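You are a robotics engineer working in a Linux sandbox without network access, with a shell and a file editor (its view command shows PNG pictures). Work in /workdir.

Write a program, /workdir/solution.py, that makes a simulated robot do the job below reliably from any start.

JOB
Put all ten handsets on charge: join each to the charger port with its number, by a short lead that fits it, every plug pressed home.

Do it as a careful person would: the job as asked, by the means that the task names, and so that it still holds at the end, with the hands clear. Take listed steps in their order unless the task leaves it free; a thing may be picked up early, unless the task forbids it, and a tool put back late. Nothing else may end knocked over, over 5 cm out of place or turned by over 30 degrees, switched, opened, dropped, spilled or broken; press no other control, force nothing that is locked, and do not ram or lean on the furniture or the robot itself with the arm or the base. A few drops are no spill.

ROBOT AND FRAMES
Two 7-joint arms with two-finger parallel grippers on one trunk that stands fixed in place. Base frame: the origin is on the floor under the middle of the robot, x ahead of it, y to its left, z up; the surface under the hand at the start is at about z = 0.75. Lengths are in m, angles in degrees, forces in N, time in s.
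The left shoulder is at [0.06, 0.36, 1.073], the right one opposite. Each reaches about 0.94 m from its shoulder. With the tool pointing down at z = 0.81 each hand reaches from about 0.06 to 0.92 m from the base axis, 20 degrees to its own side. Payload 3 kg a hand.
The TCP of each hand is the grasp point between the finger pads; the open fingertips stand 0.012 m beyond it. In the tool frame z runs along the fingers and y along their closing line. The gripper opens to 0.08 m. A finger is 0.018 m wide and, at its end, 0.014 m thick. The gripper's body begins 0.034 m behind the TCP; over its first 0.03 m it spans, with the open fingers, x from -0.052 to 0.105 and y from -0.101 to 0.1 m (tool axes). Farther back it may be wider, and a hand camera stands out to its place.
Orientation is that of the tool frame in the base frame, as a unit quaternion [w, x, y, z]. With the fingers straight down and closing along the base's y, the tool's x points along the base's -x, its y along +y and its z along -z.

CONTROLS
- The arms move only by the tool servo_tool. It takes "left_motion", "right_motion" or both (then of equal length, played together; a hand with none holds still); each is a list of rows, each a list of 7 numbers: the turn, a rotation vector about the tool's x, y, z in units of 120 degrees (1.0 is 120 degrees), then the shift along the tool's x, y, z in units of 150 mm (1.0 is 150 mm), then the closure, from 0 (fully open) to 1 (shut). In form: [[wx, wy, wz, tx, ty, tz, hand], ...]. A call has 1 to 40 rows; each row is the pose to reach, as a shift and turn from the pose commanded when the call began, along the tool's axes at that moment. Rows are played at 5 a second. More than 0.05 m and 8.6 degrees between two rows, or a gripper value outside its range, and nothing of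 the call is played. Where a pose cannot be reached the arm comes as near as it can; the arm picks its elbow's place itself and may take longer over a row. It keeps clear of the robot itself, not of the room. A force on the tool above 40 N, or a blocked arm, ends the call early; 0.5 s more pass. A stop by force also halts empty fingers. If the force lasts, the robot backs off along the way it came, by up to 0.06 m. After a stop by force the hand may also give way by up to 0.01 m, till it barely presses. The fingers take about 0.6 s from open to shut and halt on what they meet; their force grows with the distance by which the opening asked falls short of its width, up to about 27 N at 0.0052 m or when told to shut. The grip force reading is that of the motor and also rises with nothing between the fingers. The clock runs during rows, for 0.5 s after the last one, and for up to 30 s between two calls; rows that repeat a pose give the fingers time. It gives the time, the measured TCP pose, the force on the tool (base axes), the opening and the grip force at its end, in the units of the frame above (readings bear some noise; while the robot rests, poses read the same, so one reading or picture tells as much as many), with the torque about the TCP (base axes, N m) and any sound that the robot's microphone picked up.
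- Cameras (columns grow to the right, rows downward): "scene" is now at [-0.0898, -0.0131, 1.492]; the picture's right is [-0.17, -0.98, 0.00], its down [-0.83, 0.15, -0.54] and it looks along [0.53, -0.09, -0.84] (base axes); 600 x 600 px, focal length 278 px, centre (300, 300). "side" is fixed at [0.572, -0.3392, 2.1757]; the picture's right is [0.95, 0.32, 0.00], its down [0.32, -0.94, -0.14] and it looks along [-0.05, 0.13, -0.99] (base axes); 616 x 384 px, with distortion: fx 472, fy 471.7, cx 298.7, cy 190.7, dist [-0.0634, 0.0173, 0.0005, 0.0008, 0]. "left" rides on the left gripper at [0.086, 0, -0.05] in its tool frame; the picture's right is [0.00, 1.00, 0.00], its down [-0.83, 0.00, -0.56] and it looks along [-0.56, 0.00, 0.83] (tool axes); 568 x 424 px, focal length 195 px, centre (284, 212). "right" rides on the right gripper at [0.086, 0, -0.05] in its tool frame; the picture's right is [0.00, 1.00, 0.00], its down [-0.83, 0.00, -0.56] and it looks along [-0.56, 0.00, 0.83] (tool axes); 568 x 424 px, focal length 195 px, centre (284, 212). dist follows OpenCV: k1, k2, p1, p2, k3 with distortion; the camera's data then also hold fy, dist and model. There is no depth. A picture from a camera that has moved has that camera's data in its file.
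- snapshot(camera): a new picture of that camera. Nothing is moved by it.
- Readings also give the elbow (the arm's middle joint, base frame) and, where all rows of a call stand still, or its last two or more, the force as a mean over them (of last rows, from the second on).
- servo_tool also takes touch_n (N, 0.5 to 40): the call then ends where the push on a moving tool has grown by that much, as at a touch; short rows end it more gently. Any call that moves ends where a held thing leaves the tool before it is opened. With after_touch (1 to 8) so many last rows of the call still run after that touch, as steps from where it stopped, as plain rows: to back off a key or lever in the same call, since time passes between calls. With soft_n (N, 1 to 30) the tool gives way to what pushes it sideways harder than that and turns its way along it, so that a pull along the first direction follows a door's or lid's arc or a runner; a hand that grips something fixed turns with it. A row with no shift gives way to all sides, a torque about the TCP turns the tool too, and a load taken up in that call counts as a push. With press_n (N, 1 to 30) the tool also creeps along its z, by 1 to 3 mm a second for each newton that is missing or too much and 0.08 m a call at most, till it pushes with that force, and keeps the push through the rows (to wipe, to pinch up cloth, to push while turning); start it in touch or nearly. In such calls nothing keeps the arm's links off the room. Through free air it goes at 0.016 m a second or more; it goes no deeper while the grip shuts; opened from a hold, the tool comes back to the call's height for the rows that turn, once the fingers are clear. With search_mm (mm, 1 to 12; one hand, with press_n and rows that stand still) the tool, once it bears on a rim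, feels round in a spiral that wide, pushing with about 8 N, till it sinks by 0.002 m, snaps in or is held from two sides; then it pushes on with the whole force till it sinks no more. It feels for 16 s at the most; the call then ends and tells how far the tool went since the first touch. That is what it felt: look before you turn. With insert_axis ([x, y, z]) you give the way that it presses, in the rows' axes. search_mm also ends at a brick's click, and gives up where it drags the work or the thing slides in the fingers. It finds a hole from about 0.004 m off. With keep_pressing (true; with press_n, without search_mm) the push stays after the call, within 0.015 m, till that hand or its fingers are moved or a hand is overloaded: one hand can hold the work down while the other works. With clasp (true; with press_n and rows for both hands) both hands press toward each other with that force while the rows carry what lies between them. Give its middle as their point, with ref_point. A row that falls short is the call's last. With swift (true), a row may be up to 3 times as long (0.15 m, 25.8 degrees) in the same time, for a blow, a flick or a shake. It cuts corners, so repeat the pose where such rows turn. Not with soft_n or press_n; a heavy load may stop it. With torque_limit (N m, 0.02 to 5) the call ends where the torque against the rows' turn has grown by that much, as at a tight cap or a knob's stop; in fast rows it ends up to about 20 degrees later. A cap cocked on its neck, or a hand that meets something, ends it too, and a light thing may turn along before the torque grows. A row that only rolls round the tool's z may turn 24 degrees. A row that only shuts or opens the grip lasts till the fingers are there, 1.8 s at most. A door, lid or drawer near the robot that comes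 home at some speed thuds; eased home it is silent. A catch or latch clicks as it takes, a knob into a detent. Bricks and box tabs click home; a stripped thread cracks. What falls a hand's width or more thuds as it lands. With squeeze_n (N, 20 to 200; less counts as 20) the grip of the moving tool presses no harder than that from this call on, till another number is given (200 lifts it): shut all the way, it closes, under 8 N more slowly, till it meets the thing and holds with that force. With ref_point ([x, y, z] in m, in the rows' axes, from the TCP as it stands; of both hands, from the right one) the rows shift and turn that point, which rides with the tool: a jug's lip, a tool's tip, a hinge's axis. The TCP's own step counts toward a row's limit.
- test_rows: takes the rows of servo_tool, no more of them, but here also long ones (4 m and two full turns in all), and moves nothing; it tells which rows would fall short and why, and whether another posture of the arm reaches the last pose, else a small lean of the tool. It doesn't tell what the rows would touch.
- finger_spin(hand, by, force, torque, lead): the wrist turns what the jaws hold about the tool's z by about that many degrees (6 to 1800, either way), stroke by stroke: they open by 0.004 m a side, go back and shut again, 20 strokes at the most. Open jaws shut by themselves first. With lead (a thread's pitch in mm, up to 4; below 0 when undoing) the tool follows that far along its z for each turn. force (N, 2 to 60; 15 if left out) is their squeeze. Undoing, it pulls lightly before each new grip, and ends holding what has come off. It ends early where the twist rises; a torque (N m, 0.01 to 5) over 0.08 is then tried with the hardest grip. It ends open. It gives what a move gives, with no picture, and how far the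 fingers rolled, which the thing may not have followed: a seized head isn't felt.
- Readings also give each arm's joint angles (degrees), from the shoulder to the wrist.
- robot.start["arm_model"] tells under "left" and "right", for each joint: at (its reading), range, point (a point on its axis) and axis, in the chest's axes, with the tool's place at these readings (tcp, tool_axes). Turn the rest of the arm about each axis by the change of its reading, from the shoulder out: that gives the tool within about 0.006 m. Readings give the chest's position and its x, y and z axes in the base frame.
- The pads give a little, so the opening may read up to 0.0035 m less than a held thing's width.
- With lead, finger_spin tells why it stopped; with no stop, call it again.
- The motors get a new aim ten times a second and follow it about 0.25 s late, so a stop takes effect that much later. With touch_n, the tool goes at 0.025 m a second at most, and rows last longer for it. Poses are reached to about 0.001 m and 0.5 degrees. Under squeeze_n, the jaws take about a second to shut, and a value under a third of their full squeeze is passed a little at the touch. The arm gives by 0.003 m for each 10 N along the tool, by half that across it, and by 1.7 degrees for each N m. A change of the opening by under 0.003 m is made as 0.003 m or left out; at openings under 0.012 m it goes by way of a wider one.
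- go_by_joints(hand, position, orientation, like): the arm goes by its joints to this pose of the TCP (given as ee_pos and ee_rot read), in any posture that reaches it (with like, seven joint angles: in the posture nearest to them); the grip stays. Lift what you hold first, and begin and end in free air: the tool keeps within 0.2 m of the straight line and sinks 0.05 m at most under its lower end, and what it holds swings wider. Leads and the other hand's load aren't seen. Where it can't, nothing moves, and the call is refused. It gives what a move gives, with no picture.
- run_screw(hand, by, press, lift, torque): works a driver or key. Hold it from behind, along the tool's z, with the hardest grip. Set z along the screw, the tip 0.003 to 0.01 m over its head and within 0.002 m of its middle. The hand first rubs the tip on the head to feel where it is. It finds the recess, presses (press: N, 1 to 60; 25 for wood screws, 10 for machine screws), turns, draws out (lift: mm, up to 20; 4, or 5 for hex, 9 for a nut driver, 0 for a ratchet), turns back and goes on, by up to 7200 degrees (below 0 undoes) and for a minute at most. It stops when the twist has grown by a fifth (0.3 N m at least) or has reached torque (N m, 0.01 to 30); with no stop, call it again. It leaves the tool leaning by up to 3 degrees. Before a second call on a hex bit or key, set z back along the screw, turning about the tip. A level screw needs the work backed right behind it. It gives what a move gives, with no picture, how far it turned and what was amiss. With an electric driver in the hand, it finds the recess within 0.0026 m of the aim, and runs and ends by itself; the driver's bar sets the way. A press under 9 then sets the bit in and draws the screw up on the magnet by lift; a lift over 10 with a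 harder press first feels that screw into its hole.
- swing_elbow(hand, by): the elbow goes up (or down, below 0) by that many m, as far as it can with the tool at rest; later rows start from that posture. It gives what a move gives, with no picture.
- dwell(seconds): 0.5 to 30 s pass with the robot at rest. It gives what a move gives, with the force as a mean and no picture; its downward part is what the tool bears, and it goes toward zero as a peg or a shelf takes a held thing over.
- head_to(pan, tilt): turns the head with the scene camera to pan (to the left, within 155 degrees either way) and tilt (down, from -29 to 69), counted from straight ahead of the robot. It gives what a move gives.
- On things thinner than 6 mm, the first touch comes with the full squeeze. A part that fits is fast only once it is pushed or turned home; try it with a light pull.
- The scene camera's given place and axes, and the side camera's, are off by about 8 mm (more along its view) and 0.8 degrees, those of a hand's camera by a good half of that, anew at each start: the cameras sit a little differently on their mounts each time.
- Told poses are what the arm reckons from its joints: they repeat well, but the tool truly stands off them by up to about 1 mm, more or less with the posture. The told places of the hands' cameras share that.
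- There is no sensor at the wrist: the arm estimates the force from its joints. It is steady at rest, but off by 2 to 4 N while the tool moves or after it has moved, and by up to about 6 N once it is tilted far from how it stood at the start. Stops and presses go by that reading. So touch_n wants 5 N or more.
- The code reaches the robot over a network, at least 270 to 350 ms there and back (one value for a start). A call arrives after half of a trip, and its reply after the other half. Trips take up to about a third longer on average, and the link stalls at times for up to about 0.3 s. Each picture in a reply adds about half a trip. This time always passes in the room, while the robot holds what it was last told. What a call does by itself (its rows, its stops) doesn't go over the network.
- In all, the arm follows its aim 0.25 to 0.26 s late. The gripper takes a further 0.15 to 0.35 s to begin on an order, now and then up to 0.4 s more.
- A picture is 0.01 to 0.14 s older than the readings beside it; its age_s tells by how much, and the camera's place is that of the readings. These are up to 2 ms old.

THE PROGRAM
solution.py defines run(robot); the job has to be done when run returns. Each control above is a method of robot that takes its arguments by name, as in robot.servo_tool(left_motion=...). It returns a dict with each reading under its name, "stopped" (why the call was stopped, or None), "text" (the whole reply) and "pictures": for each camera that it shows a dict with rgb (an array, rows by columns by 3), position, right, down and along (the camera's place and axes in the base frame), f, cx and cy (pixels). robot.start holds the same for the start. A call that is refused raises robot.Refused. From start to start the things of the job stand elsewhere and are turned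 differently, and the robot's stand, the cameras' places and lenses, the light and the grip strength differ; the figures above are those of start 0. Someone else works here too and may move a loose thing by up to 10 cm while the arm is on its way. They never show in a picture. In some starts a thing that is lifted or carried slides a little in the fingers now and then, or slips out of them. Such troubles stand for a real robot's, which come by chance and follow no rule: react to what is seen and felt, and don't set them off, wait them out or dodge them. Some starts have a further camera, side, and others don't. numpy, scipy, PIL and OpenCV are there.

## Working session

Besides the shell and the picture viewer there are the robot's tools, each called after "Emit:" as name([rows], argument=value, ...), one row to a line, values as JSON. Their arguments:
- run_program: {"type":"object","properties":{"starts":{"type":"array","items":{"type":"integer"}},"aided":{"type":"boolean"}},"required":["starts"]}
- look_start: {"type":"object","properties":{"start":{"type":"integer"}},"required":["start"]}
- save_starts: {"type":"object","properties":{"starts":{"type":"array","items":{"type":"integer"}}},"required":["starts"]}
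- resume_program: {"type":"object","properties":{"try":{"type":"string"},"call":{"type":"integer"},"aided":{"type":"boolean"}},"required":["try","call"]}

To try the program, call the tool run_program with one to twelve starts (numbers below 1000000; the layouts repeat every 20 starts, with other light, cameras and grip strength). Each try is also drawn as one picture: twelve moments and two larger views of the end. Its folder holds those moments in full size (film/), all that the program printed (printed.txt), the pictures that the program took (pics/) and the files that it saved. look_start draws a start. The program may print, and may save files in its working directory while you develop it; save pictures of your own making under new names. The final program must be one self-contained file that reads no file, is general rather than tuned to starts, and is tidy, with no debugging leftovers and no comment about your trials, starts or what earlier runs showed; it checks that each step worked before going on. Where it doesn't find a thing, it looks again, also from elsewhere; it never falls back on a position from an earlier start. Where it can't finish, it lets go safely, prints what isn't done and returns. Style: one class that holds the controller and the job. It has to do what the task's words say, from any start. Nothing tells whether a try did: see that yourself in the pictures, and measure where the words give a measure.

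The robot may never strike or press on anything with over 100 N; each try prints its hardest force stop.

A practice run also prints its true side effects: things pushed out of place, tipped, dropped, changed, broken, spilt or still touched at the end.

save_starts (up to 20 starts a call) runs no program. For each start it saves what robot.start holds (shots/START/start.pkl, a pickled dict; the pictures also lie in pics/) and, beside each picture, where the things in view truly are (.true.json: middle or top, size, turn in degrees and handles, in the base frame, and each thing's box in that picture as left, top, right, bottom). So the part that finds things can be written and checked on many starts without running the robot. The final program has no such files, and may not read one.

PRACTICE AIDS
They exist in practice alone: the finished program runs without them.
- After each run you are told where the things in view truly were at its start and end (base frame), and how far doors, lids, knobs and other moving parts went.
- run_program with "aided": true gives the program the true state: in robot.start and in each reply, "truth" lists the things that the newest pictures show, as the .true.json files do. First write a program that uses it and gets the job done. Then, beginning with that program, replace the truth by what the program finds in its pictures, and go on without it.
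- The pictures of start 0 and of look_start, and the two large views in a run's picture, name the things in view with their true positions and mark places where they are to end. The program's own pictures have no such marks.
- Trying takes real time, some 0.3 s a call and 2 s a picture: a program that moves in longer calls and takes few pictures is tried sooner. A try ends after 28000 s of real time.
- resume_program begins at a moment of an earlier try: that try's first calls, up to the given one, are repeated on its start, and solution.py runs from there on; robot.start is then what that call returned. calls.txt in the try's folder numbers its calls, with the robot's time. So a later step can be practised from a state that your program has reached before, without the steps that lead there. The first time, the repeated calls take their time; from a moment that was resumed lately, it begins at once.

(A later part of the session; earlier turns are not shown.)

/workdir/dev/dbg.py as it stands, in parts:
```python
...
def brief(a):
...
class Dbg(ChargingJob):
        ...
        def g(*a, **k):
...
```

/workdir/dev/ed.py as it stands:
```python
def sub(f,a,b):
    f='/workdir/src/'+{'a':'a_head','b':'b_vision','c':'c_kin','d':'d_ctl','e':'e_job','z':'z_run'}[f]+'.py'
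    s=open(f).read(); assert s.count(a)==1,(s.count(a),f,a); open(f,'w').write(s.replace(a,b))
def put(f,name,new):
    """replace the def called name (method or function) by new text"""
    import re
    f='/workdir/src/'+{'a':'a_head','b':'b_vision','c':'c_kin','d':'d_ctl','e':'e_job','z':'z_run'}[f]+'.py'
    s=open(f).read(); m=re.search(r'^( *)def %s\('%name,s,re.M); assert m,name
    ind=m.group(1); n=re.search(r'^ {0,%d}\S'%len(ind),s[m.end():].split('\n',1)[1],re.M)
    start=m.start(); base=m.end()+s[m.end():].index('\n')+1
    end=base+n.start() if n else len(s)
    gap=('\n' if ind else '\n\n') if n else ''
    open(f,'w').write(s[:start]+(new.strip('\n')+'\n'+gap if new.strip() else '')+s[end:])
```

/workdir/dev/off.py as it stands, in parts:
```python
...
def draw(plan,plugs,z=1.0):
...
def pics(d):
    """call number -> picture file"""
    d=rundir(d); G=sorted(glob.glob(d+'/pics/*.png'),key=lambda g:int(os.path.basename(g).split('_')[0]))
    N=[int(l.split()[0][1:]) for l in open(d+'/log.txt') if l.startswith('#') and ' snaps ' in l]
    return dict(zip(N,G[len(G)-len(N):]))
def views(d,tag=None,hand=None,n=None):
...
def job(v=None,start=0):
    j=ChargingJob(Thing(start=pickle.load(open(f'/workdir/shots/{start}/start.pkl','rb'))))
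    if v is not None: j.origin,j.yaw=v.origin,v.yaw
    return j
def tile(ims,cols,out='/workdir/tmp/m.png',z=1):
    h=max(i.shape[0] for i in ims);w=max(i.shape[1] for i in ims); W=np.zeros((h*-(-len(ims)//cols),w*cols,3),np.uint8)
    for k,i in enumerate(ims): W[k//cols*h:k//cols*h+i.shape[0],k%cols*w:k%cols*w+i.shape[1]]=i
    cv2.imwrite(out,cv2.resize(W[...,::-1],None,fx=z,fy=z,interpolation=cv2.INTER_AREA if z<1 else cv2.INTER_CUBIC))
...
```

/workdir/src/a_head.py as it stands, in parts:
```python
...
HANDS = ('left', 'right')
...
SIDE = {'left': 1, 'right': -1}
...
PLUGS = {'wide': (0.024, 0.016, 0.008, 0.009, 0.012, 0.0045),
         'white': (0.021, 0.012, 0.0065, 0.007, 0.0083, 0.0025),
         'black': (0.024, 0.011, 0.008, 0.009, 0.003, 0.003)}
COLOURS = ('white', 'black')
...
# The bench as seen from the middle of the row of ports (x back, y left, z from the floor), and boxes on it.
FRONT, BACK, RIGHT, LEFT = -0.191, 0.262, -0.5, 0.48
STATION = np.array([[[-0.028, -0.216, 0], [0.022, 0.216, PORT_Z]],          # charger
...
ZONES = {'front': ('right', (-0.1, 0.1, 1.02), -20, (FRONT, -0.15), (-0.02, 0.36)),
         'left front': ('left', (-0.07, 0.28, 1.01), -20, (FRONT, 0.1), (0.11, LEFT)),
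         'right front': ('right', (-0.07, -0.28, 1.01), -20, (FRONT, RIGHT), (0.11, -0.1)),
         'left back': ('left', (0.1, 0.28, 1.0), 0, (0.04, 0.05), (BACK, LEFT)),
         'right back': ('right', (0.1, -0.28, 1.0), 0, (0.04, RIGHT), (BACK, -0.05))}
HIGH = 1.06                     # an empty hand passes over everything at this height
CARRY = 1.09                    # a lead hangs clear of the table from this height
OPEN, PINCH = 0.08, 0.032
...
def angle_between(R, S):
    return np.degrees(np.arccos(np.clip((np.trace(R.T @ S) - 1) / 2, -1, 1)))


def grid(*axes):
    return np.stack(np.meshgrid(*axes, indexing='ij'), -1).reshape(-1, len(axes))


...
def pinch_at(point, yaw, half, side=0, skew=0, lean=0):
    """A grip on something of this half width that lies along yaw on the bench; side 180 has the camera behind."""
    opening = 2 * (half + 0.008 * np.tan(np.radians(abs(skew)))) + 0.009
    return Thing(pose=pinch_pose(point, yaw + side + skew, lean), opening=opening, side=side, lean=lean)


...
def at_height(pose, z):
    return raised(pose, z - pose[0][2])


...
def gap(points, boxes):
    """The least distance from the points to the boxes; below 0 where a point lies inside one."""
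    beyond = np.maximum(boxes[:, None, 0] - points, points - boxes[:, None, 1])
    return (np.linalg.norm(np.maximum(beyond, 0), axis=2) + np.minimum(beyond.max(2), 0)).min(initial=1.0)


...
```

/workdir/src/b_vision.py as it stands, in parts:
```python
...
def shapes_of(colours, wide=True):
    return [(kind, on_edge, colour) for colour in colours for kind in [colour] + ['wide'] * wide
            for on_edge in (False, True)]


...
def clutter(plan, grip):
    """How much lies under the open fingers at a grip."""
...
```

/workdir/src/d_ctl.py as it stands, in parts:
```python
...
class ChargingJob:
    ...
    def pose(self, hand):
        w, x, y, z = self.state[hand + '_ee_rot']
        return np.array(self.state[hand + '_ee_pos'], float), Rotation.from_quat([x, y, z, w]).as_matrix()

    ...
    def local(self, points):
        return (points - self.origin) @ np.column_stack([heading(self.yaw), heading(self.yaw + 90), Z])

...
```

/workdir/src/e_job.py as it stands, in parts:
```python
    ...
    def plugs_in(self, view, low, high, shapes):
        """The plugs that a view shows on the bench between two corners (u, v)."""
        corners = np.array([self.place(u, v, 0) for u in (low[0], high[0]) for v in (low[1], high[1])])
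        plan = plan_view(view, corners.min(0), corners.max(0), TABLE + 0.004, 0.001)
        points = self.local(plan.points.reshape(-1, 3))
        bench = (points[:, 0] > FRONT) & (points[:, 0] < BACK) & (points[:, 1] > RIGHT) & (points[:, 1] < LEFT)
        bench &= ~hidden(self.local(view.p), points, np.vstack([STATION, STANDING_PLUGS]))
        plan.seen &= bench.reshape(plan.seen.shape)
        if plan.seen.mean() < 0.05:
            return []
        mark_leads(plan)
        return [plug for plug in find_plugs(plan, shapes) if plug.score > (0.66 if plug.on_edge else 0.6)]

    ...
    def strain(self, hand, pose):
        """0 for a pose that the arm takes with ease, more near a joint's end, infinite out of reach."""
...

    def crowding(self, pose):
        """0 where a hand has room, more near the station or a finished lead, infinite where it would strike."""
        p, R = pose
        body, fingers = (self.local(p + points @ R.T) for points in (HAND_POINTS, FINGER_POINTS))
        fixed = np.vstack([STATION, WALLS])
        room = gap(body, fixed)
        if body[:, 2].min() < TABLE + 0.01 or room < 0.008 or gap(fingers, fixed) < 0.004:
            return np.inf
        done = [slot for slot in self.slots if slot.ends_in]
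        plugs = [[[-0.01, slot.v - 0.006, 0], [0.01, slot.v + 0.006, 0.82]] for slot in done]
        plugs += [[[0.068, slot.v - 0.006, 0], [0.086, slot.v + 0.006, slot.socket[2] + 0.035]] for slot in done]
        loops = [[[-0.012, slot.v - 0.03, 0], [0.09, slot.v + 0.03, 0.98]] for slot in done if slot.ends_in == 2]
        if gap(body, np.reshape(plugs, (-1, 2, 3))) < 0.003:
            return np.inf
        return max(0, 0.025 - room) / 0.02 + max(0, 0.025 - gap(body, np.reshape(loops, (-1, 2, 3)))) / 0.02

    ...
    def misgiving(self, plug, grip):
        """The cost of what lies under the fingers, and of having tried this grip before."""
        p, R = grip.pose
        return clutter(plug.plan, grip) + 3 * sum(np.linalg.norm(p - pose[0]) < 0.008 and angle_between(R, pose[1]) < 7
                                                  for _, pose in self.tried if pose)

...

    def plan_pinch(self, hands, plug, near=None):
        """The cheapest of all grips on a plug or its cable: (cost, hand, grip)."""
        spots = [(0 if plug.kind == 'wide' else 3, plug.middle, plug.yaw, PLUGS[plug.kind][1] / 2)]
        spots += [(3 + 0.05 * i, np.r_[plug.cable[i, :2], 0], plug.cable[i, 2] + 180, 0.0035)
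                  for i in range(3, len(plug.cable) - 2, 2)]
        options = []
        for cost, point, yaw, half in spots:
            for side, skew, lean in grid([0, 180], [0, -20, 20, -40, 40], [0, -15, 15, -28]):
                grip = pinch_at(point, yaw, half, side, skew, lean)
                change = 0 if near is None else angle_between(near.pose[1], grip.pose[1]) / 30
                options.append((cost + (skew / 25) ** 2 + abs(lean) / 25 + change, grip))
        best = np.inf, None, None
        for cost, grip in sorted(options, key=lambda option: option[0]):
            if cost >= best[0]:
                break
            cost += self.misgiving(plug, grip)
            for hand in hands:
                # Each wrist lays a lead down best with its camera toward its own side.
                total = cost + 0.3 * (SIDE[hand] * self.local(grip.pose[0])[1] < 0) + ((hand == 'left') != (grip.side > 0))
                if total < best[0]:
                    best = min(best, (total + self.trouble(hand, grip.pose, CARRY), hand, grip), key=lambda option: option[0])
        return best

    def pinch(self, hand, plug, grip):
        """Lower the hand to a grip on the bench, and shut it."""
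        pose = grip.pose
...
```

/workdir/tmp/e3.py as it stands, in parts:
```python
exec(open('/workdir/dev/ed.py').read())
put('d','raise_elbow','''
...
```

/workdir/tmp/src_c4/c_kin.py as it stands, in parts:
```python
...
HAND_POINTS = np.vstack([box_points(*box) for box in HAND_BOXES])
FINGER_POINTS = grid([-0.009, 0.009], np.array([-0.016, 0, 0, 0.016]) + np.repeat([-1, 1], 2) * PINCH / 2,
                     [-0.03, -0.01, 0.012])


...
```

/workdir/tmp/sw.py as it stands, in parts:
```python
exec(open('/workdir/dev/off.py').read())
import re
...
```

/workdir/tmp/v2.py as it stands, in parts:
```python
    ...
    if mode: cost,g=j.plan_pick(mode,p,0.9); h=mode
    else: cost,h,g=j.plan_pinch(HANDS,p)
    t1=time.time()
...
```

```bash
cd /workdir; f(){ grep -E "^#($2) " runs/$1/log.txt | sed -E 's/ F=\[[^]]*\]//; s/ r=[0-9]*//; s/out of reach, approached as far as the arm can//; s/, /,/g' | cut -c1-${3:-190}; }; f 020_start1 "3[3-9]|4[0-9]|5[0-9]" 130
cat > tmp/e4.py <<'P'
exec(open('/workdir/dev/ed.py').read())
sub('a','= -0.191, 0.262, -0.5, 0.48','= -0.191, 0.268, -0.505, 0.48')
sub('e','(points[:, 0] < BACK) & (points[:, 1] > RIGHT)','(points[:, 0] < BACK - 0.006) & (points[:, 1] > RIGHT + 0.006)')
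sub('a','''    opening = 2 * (half + 0.008 * np.tan(np.radians(abs(skew)))) + 0.009''','''    opening = 2 * (half + 0.009 * np.tan(np.radians(abs(skew)))) + 0.009''')
sub('c','''FINGER_POINTS = grid([-0.009, 0.009], np.array([-0.016, 0, 0, 0.016]) + np.repeat([-1, 1], 2) * PINCH / 2,
                     [-0.03, -0.01, 0.012])
''','''

def finger_points(opening):
    return grid([-0.009, 0.009], np.outer([-1, 1], opening / 2 + np.array([0, 0.016])).ravel(), [-0.03, -0.01, 0.012])
''')
sub('e','def crowding(self, pose):','def crowding(self, pose, opening=PINCH):')
sub('e','(HAND_POINTS, FINGER_POINTS)','(HAND_POINTS, finger_points(opening))')
sub('e','room < 0.008 or gap(fingers, fixed) < 0.004','room < 0.005 or gap(fingers, fixed) < 0.003')
sub('e','max(0, 0.025 - room) / 0.02 +','max(0, 0.018 - room) / 0.006 +')
put('e','trouble','''
    def trouble(self, hand, pose, top, opening=PINCH):
        """How awkward it is to bring a hand straight down to pose from the height top; infinite where it can't."""
        cost = self.crowding(pose, opening)
        return cost + (cost < np.inf and max(self.strain(hand, at_height(pose, z)) for z in (pose[0][2], 0.87, top)))
''')
put('e','plan_pinch','''
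    def plan_pinch(self, hands, plug, near=None):
        """The cheapest of all grips on a plug or its cable: (cost, hand, grip). Only upright fingers hold a cable."""
        skews = [0, -20, 20, -40, 40]
        options = [(3 * (plug.kind != 'wide') + (skew / 28) ** 2 + abs(lean) / 25,
                    pinch_at(plug.middle, plug.yaw, PLUGS[plug.kind][1] / 2, side, skew, lean))
                   for side, skew, lean in grid([0, 180], skews + [-52, 52, -62, 62], [0, -12, 10, 18, -28])]
        options += [(3 + 0.05 * i + (skew / 28) ** 2 + abs(lean) / 5,
                     pinch_at(np.r_[plug.cable[i, :2], 0], plug.cable[i, 2] + 180, 0.0035, side, skew, lean))
                    for i in range(3, len(plug.cable) - 2, 2) for side, skew, lean in grid([0, 180], skews, [0, -10, 10])]
        if near:
            options = [(cost + angle_between(near.pose[1], grip.pose[1]) / 45, grip) for cost, grip in options]
        best = np.inf, None, None
        for cost, grip in sorted(options, key=lambda option: option[0]):
            if cost >= best[0]:
                break
            cost += self.misgiving(plug, grip)
            for hand in hands:
                # Each wrist lays a lead down best with its camera toward its own side.
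                total = cost + 0.3 * (SIDE[hand] * self.local(grip.pose[0])[1] < 0) + ((hand == 'left') != (grip.side > 0))
                if total < best[0]:
                    total += self.trouble(hand, grip.pose, CARRY, grip.opening)
                    best = min(best, (total, hand, grip), key=lambda option: option[0])
        return best
''')
P
python3 tmp/e4.py
cat > tmp/v3.py <<'P'
exec(open('/workdir/dev/off.py').read())
ims=[]
def outline(plan,im,g,z):
    p,R=g.pose
    for s in (-1,1):
        o=np.array([[-0.009,s*g.opening/2,0.008],[0.009,s*g.opening/2,0.008],[0.009,s*(g.opening/2+0.014),0.008],[-0.009,s*(g.opening/2+0.014),0.008]])
        q=(((p+o@R.T)[:,:2]-plan.low)/plan.step+0.5)[:,::-1]*z-0.5
        cv2.polylines(im,[np.round(q*8).astype(np.int32)],True,(255,0,255),1,cv2.LINE_AA,3)
done=set()
for r in sys.argv[1:]:
    s=int(r.split('start')[1])%20
    for v in views(r,'scan'):
        j=job(v,s); e=j.local(v.p)
        if e[0]<0.03: continue
        zone='left back' if e[1]>0 else 'right back'
        if (s,zone) in done: continue
        done.add((s,zone))
        P=j.plugs_in(v,*ZONES[zone][3:],shapes_of(COLOURS))
        if not P: continue
        im=draw(P[0].plan,P,1.1)
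        for p in P:
            if p.kind!='wide' or j.local(p.middle)[0]<0.1: continue
            t=time.time(); cost,h,g=j.plan_pinch(HANDS,p)
            print(r,zone,brief(p),j.local(p.middle)[:2].round(3),round(cost,1),h,g and (g.side,g.lean,round(g.opening,3),round(clutter(p.plan,g),1),round(j.crowding(g.pose,g.opening),1),round(np.linalg.norm(g.pose[0]-p.middle),2)),'%.1fs'%(time.time()-t))
            if g: outline(p.plan,im,g,1.1)
        cv2.putText(im,f'{s} {zone}',(4,14),0,0.5,(255,255,0),1); ims.append(im)
tile(ims,3)
P
python3 tmp/v3.py 019_start1 019_start3 019_start5 019_start12 018_start2 018_start0 | sed 's/np.int64//g; s/np.float64//g'
```

```text
#33 t=64.9 servo right=17 | p=[0.4825,-0.5141,1.0602] w=0.0800 q=[-11,-16,-8,138,-3,58,-18] 
#34 t=66.7 servo right=5 | p=[0.4818,-0.5128,0.8705] w=0.0800 q=[-10,5,-9,147,2,28,-22] 
#35 t=71.7 servo touch=7 right=39 | p=[0.4817,-0.5598,0.8702] w=0.0800 q=[-14,8,-11,144,3,28,-28] STOP  21 (right hand): the force
#36 t=72.9 servo right=2 | p=[0.4815,-0.5125,0.8699] w=0.0800 q=[-10,5,-9,148,2,27,-21] 
#37 t=78.3 servo right=22 | p=[0.2772,0.2145,1.0624] w=0.0800 q=[47,13,24,104,-6,64,119] 
#38 t=80.5 servo right=6 | p=[0.281,0.2176,0.8205] w=0.0800 q=[67,33,2,112,-2,35,116] 
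#39 t=82.6 servo right=6 | p=[0.2797,0.2143,1.0601] w=0.0800 q=[70,12,-1,105,0,63,115] 
#40 t=87.0 servo right=18 | p=[0.299,-0.0893,1.0597] w=0.0800 q=[68,-35,-19,152,-12,62,-32] 
#41 t=88.9 go_by hand=right | p=[0.2992,-0.0891,1.0601] w=0.0800 q=[39,-33,9,152,6,61,-46] 
#42 t=90.9 servo right=6 | p=[0.2998,-0.0898,0.8204] w=0.0800 q=[36,4,11,163,-4,13,-39] 
#43 t=92.9 servo right=6 | p=[0.3005,-0.0906,1.0595] w=0.0800 q=[38,-33,10,152,6,61,-47] 
#44 t=95.4 go_by hand=right | p=[0.3602,-0.4005,1.4001] w=0.0800 q=[-5,-34,-2,101,-1,113,-57] 
#45 t=100.6 servo left_=18 | p=[0.3311,0.0016,1.0608] w=0.0800 q=[40,-17,12,138,4,58,-130] 
#46 t=103.3 servo left_=6 | p=[0.3306,-0.001,0.8206] w=0.0800 q=[40,14,12,146,-8,20,-121] 
#47 t=105.3 servo left_=6 | p=[0.3293,-0.0,1.0593] w=0.0800 q=[38,-17,15,138,4,58,-130] 
#48 t=110.4 servo left_=21 | p=[0.33,-0.0001,1.0602] w=0.0800 q=[11,-29,44,145,8,46,26] 
#49 t=111.9 servo left_=3 | p=[0.3298,-0.0004,1.0592] w=0.0800 q=[7,-32,50,146,12,44,47] 
#50 t=114.0 go_by hand=left | p=[0.3296,-0.0007,1.0591] w=0.0800 q=[42,-22,16,146,-16,44,67] 
#51 t=116.1 servo left_=6 | p=[0.3301,0.0011,0.8196] w=0.0800 q=[32,15,17,146,-72,20,117] 
#52 t=118.2 servo left_=6 | p=[0.329,0.0001,1.0611] w=0.0800 q=[40,-22,17,146,-15,45,66] 
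019_start1 right back <b wide 0.74 (0.6296,-0.4137) 89 c45> [ 0.197 -0.273] inf None None 1.7s
019_start1 left back <w wide 0.94 (0.5906,0.0887) 289 c45> [0.155 0.253] 2.0 right ((0), (-28), (0.025), np.float32(0.0), (0.6), (0.01)) 0.2s
019_start1 left back <b wide 0.87 (0.6065,0.0279) 246 c32> [0.18  0.192] inf None None 1.2s
019_start3 left back <w wide 0.90 (0.5526,0.0905) 294 c42> [0.116 0.255] 3.3 left ((180), (0), (0.016), np.float32(0.1), 0.0, (0.05)) 0.1s
019_start3 left back <b wide 0.88 (0.6056,0.0104) 289 c45> [0.17  0.175] 10.9 left ((180), (0), (0.023), np.float32(6.1), 0.0, (0.14)) 0.7s
019_start3 right back <w wide 0.92 (0.5454,-0.4732) 110 c45> [ 0.118 -0.331] 0.5 right ((0), (0), (0.032), np.float32(0.0), 0.0, (0.01)) 0.1s
019_start3 right back <b wide edge 0.70 (0.6461,-0.3799) 60 c45> [ 0.209 -0.237] 5.5 right ((180), (18), (0.048), np.float32(0.0), (0.4), (0.01)) 0.4s
019_start3 right back <b wide 0.65 (0.6104,-0.3616) 59 c45> [ 0.173 -0.218] 3.8 right ((0), (0), (0.016), np.float32(0.0), (0.4), (0.07)) 0.3s
019_start5 left back <b wide 0.87 (0.6255,0.0261) 275 c45> [0.193 0.191] 5.8 left ((180), (0), (0.016), np.float32(0.0), (1.7), (0.12)) 0.5s
019_start5 left back <w wide 0.83 (0.6157,0.1070) 270 c45> [0.184 0.272] 10.5 left ((0), (10), (0.031), np.float32(0.0), (1.4), (0.13)) 1.7s
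019_start5 right back <w wide 0.91 (0.5476,-0.4363) 102 c45> [ 0.118 -0.295] 3.8 right ((0), (0), (0.016), np.float32(0.0), 0.0, (0.11)) 0.3s
019_start5 right back <b wide 0.86 (0.6271,-0.3016) 86 c45> [ 0.194 -0.16 ] 5.8 right ((0), (0), (0.023), np.float32(0.0), (1.0), (0.15)) 0.6s
019_start5 right back <w wide edge 0.84 (0.5879,-0.4253) 101 c45> [ 0.158 -0.284] 4.9 right ((0), (0), (0.059), np.float32(0.0), 0.0, (0.01)) 0.6s
019_start12 left back <w wide 0.84 (0.7141,0.1336) 238 c30> [0.189 0.297] 3.1 right ((0), (18), (0.04), np.float32(0.0), 0.0, (0.01)) 0.1s
019_start12 right back <w wide 0.91 (0.6519,-0.4541) 55 c21> [ 0.113 -0.31 ] 2.6 right ((0), (-12), (0.04), np.float32(0.0), 0.0, (0.01)) 0.1s
019_start12 right back <b wide 0.80 (0.7173,-0.4319) 101 c45> [ 0.188 -0.29 ] 4.2 right ((0), (18), (0.048), np.float32(0.0), 0.0, (0.01)) 0.2s
018_start2 right back <w wide 0.93 (0.5808,-0.3605) 101 c45> [ 0.102 -0.269] 3.4 right ((0), (0), (0.016), np.float32(0.0), (0.0), (0.06)) 0.4s
018_start2 right back <b wide 0.89 (0.6773,-0.3724) 71 c45> [ 0.192 -0.281] 5.5 right ((0), (0), (0.016), np.float32(0.0), (1.4), (0.13)) 0.6s
018_start2 left back <b wide 0.86 (0.6560,0.0653) 284 c45> [0.172 0.18 ] 4.0 left ((180), (0), (0.016), np.float32(0.0), 0.0, (0.12)) 0.3s
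018_start2 left back <w wide 0.83 (0.6804,0.1692) 288 c45> [0.196 0.284] 5.3 left ((180), (0), (0.023), np.float32(0.0), (1.0), (0.11)) 0.6s
018_start0 right back <b wide 0.84 (0.6719,-0.3939) 77 c45> [ 0.187 -0.302] 5.0 right ((180), (10), (0.048), np.float32(0.0), (0.1), (0.01)) 0.3s
018_start0 left back <w wide 0.85 (0.5863,0.1330) 275 c45> [0.103 0.248] 0.7 left ((180), (18), (0.025), np.float32(0.0), 0.0, (0.01)) 0.1s
```

View /workdir/tmp/m.png

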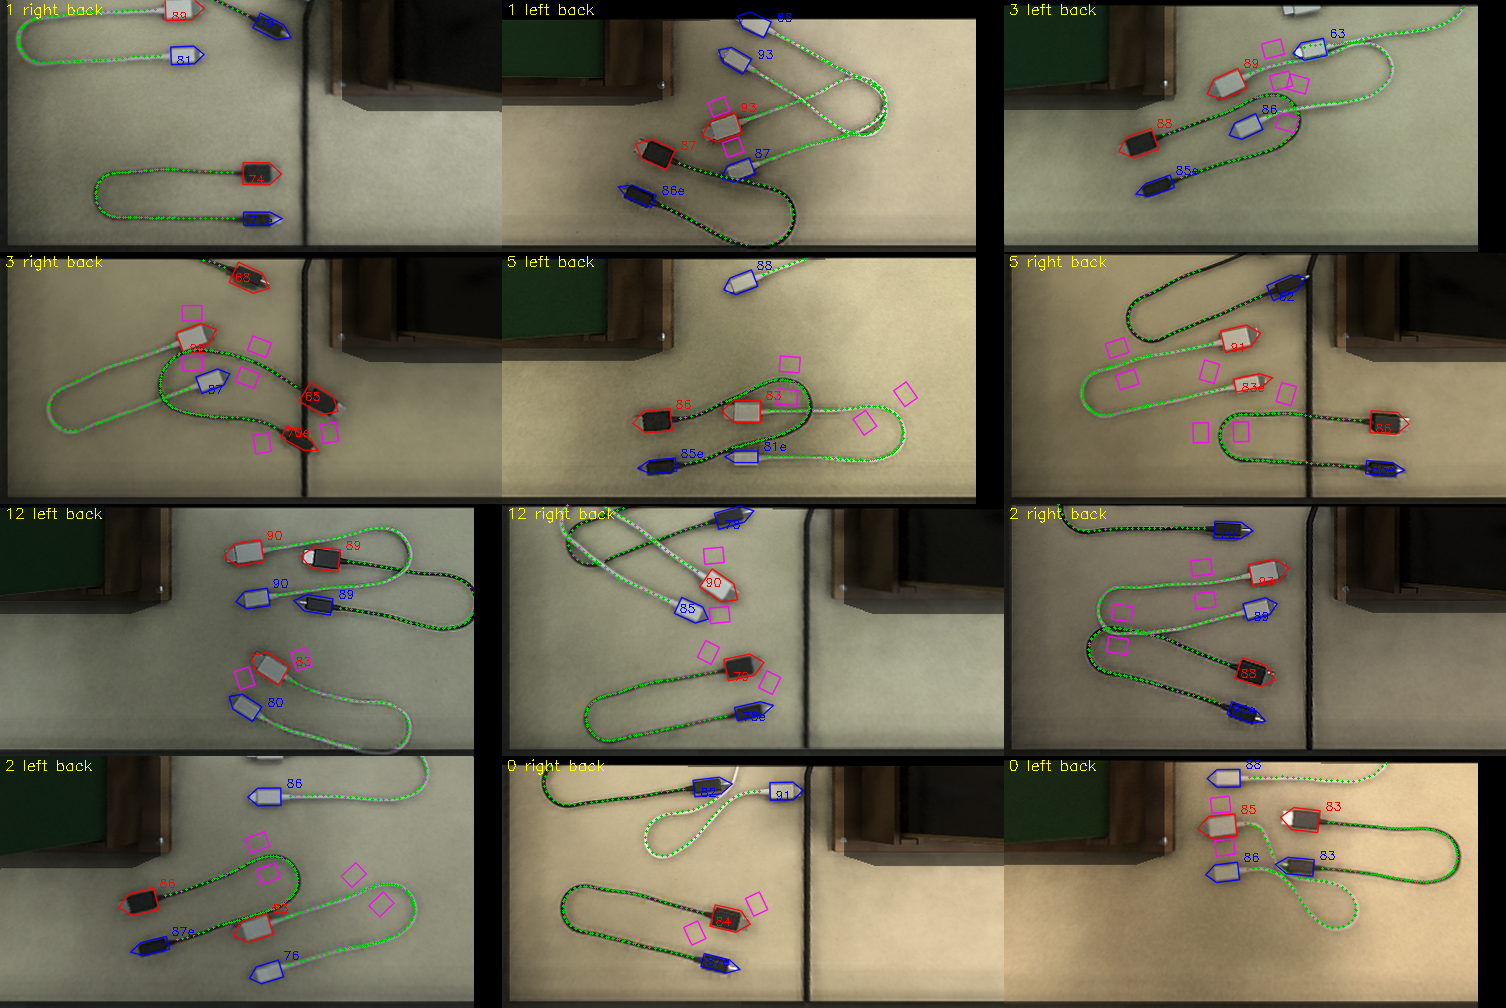

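```bash
cd /workdir; f(){ grep -E "^#($2) " runs/$1/log.txt | sed -E 's/ r=[0-9]*//; s/out of reach, approached as far as the arm can//; s/, /,/g; s/q=\[[^]]*\]//; s/servo //' | cut -c1-${3:-190}; }; f 019_start3 "69[0-9]|70[0-5]" 150; grep -A0 "^\[ *0\.\|^\[0\." runs/019_start3/log.txt | head -1 | cut -c1-100; echo; grep -h "searc=" runs/019_start{1,3,5,12}/log.txt | grep -v snap | sed -E 's/ r=[0-9]*//; s/, /,/g; s/q=\[[^]]*\]//; s/servo //; s/ t=[0-9.]*//; s/press=16 searc=5//' | cut -c1-170; grep -h "searc=" runs/019_start12/log.txt | grep snap | head -3 | sed -E 's/ r=[0-9]*//; s/, /,/g; s/q=\[[^]]*\]//; s/servo //' | cut -c1-250;  python3 - <<'P'
exec(open('/workdir/dev/off.py').read())
ims=[]
for r,ns in (('019_start3',[675,678,692,712,452]),('019_start1',[333])):
    P=pics(r)
    for n in ns:
        n=min(P,key=lambda k:abs(k-n))
        im=cv2.imread(P[n])[...,::-1].copy(); cv2.putText(im,f'{r} {n}',(4,16),0,0.55,(255,255,0),2); ims.append(im)
tile(ims,3)
P
```

```text
#690 t=1669.0 left_=2 | p=[0.323,-0.0024,1.0605] w=0.0320 F=[-1.5,-1.3,1.7]  
#691 t=1673.2 go_by hand=left | p=[0.3602,0.3998,1.3998] w=0.0320 F=[-0.1,0.6,-0.7]  
#692 t=1677.3 right=16 | p=[0.5085,-0.1731,0.9572] w=0.0060 F=[-2.3,1.3,-1.5]  
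#693 t=1677.3 snaps camer=right 
#694 t=1679.7 right=4 | p=[0.5088,-0.1728,0.9351] w=0.0060 F=[-0.4,-1.0,-1.4]  
#695 t=1697.3 right=10 press=16 searc=5 | p=[0.5122,-0.1749,0.9296] w=0.0060 F=[-8.8,6.0,6.5]   the right : [0.0031,-0.0023,-0.0017]
#696 t=1700.2 right=10 press=24 soft_=5 | p=[0.5106,-0.1742,0.9288] w=0.0060 F=[-8.4,1.1,24.4]  
#697 t=1701.6 right=3 | p=[0.5088,-0.1753,0.9315] w=0.0060 F=[-1.4,3.9,-0.8]  
#698 t=1702.9 right=2 | p=[0.5096,-0.1738,0.9349] w=0.0060 F=[-2.5,-1.9,-0.8]  
#699 t=1720.3 right=10 press=16 searc=5 | p=[0.5109,-0.1755,0.9298] w=0.0063 F=[-1.6,2.8,7.6]   the right : [0.0015,-0.0019,-0.0031]
#700 t=1723.3 right=10 press=24 soft_=5 | p=[0.5096,-0.1751,0.9287] w=0.0060 F=[-4.8,0.7,22.5]  
#701 t=1724.8 right=3 | p=[0.5087,-0.1775,0.9323] w=0.0060 F=[-1.9,0.0,-1.8]  
#702 t=1726.0 right=2 | p=[0.5091,-0.1718,0.9355] w=0.0060 F=[-0.1,-0.2,-0.5]  
#703 t=1743.9 right=10 press=16 searc=5 | p=[0.5056,-0.1757,0.9274] w=0.0063 F=[0.8,8.1,7.1]   the right : [-0.0033,-0.0039,-0.0019]
#704 t=1746.8 right=10 press=24 soft_=5 | p=[0.506,-0.1754,0.9273] w=0.0063 F=[-5.2,4.3,25.2]  
#705 t=1748.6 right=4 | p=[0.5045,-0.178,0.9315] w=0.0063 F=[-1.2,0.8,2.4]  
[ 0.4319 -0.1536  0.    ] -0.03700448224464673 {'left': array([ 0.0004, -0.0022,  0.0043, -0.0051, -

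#344 left_=10  | p=[0.4241,-0.2475,0.8071] w=0.0070 F=[0.6,0.3,2.3]  STOP  10 (left hand): sank the left : [-0.0032,0.001,-0.0037]
#348 left_=10  | p=[0.4243,-0.2498,0.8096] w=0.0086 F=[-1.4,1.4,10.1]   the left : [-0.0007,-0.0006,-0.0016]
#373 right=10  | p=[0.5073,-0.253,0.9291] w=0.0112 F=[4.3,3.9,3.9]   the right : [-0.0019,-0.0048,-0.0052]
#328 right=10  | p=[0.5059,-0.2518,0.9301] w=0.0112 F=[3.4,-0.3,5.2]   the right : [-0.0021,-0.0035,-0.0039]
#446 left_=10  | p=[0.4263,-0.1336,0.8059] w=0.0083 F=[-0.9,1.2,9.8]   the left : [-0.0007,0.0005,-0.0002]
#695 right=10  | p=[0.5122,-0.1749,0.9296] w=0.0060 F=[-8.8,6.0,6.5]   the right : [0.0031,-0.0023,-0.0017]
#699 right=10  | p=[0.5109,-0.1755,0.9298] w=0.0063 F=[-1.6,2.8,7.6]   the right : [0.0015,-0.0019,-0.0031]
#703 right=10  | p=[0.5056,-0.1757,0.9274] w=0.0063 F=[0.8,8.1,7.1]   the right : [-0.0033,-0.0039,-0.0019]
#152 right=10  | p=[0.6079,-0.326,0.9291] w=0.0111 F=[-0.6,6.6,7.8]   the right : [-0.0003,-0.0027,-0.0032]
#231 right=10  | p=[0.6027,-0.2082,0.9009] w=0.0100 F=[0.5,-0.1,1.4]  STOP  10 (right hand): sank the right : [-0.0047,0.0007,-0.0056]
#290 right=10  | p=[0.6062,-0.2501,0.9302] w=0.0111 F=[3.0,0.9,8.4]   the right : [-0.0019,-0.0014,-0.003]
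#403 left_=10  | p=[0.5267,-0.1719,0.8072] w=0.0071 F=[0.9,0.1,2.9]  STOP  10 (left hand): sank the left : [-0.0018,0.0006,-0.0028]
#429 right=10  | p=[0.6078,-0.1695,0.9285] w=0.0111 F=[2.2,-1.9,7.2]   the right : [-0.0006,0.0026,-0.0038]
#79 t=182.0 left_=10 press=16 searc=5 | p=[0.5267,-0.2857,0.8024] w=0.0071 F=[0.4,-0.4,-0.8]  STOP  10 (left hand): sank the left : [-0.0017,0.0009,-0.0076] heard: snap
#103 t=236.8 right=10 press=16 searc=5 | p=[0.6084,-0.2854,0.8979] w=0.0100 F=[1.0,0.0,-0.3]  STOP  10 (right hand): sank the right : [0.0002,0.0004,-0.0067] heard: snap
#128 t=299.6 left_=10 press=16 searc=5 | p=[0.5277,-0.3244,0.8] w=0.0071 F=[1.8,0.5,0.9]  STOP  10 (left hand): sank the left : [-0.0008,-0.0001,-0.0073] heard: snap
```

View /workdir/tmp/m.png

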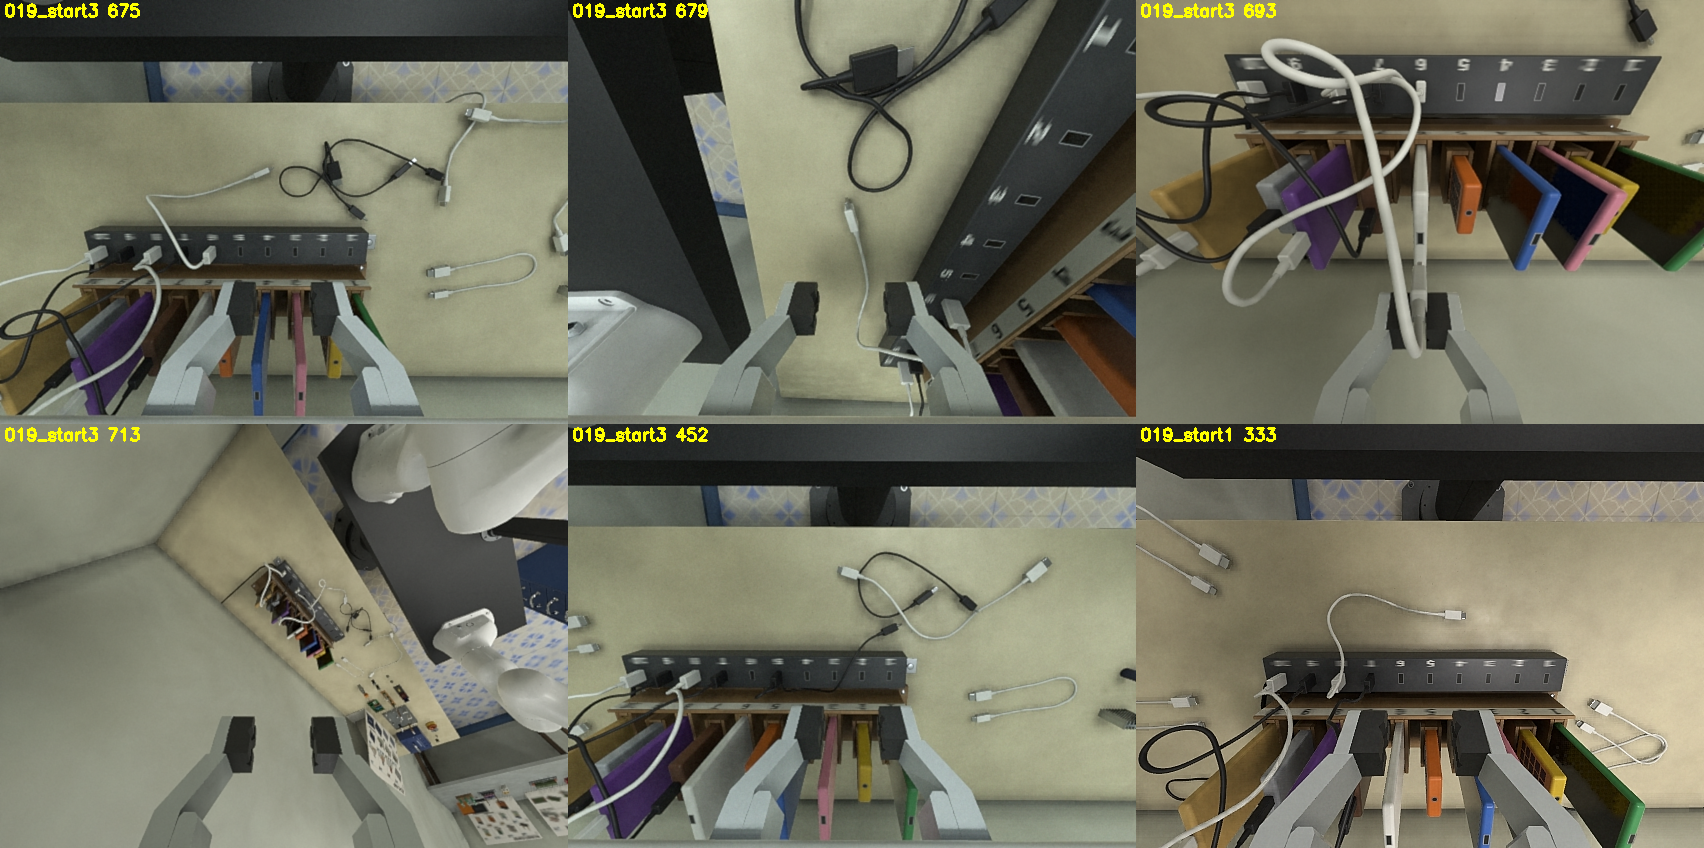

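```bash
cd /workdir; ls; ls src dev tmp runs | head -120; wc -l src/*.py
```

```text
__pycache__
dev
pics
runs
shots
solution.py
src
start0
tmp
dev:
base.py
cam.py
dbg.py
e1.py
e2.py
e3.py
e4.py
e5.py
e6.py
e7.py
ed.py
j1.py
j2.py
j3.py
j4.py
kin.py
lg.sh
mk.sh
mont.py
off.py
s1.py
show.py
x1.py
x2.py

runs:
002_start1
003_start0
004_start0
005_start0
006_start0
007_start0
008_start0
009_start1
009_start13
009_start3
009_start4
009_start7
009_start8
010_start10
010_start11
010_start2
010_start5
010_start6
010_start9
011_start0
012_start0
013_start0
014_start0
014_start5
014_start9
015_start0
015_start5
015_start9
016_start0
017_start0
018_start0
018_start2
018_start3
018_start7
019_start1
019_start12
019_start3
019_start5
020_start1
020_start12

src:
a_head.py
b_vision.py
c_kin.py
d_ctl.py
e_job.py

tmp:
ba.pkl
c1.py
c2.py
e1.py
e2.py
e3.py
e4.py
h1.py
h2.py
m.png
m1.png
m2.png
r0.png
reach.py
scene_0.png
scene_12.png
scene_16.png
scene_4.png
scene_8.png
src_c4
sw.py
t.py
t1.py
v1.py
v2.py
v3.py
v4.py
v5.py
v6.py
v7.py
v8.py
v9.py
  162 src/a_head.py
  259 src/b_vision.py
   69 src/c_kin.py
  234 src/d_ctl.py
  438 src/e_job.py
 1162 total
```

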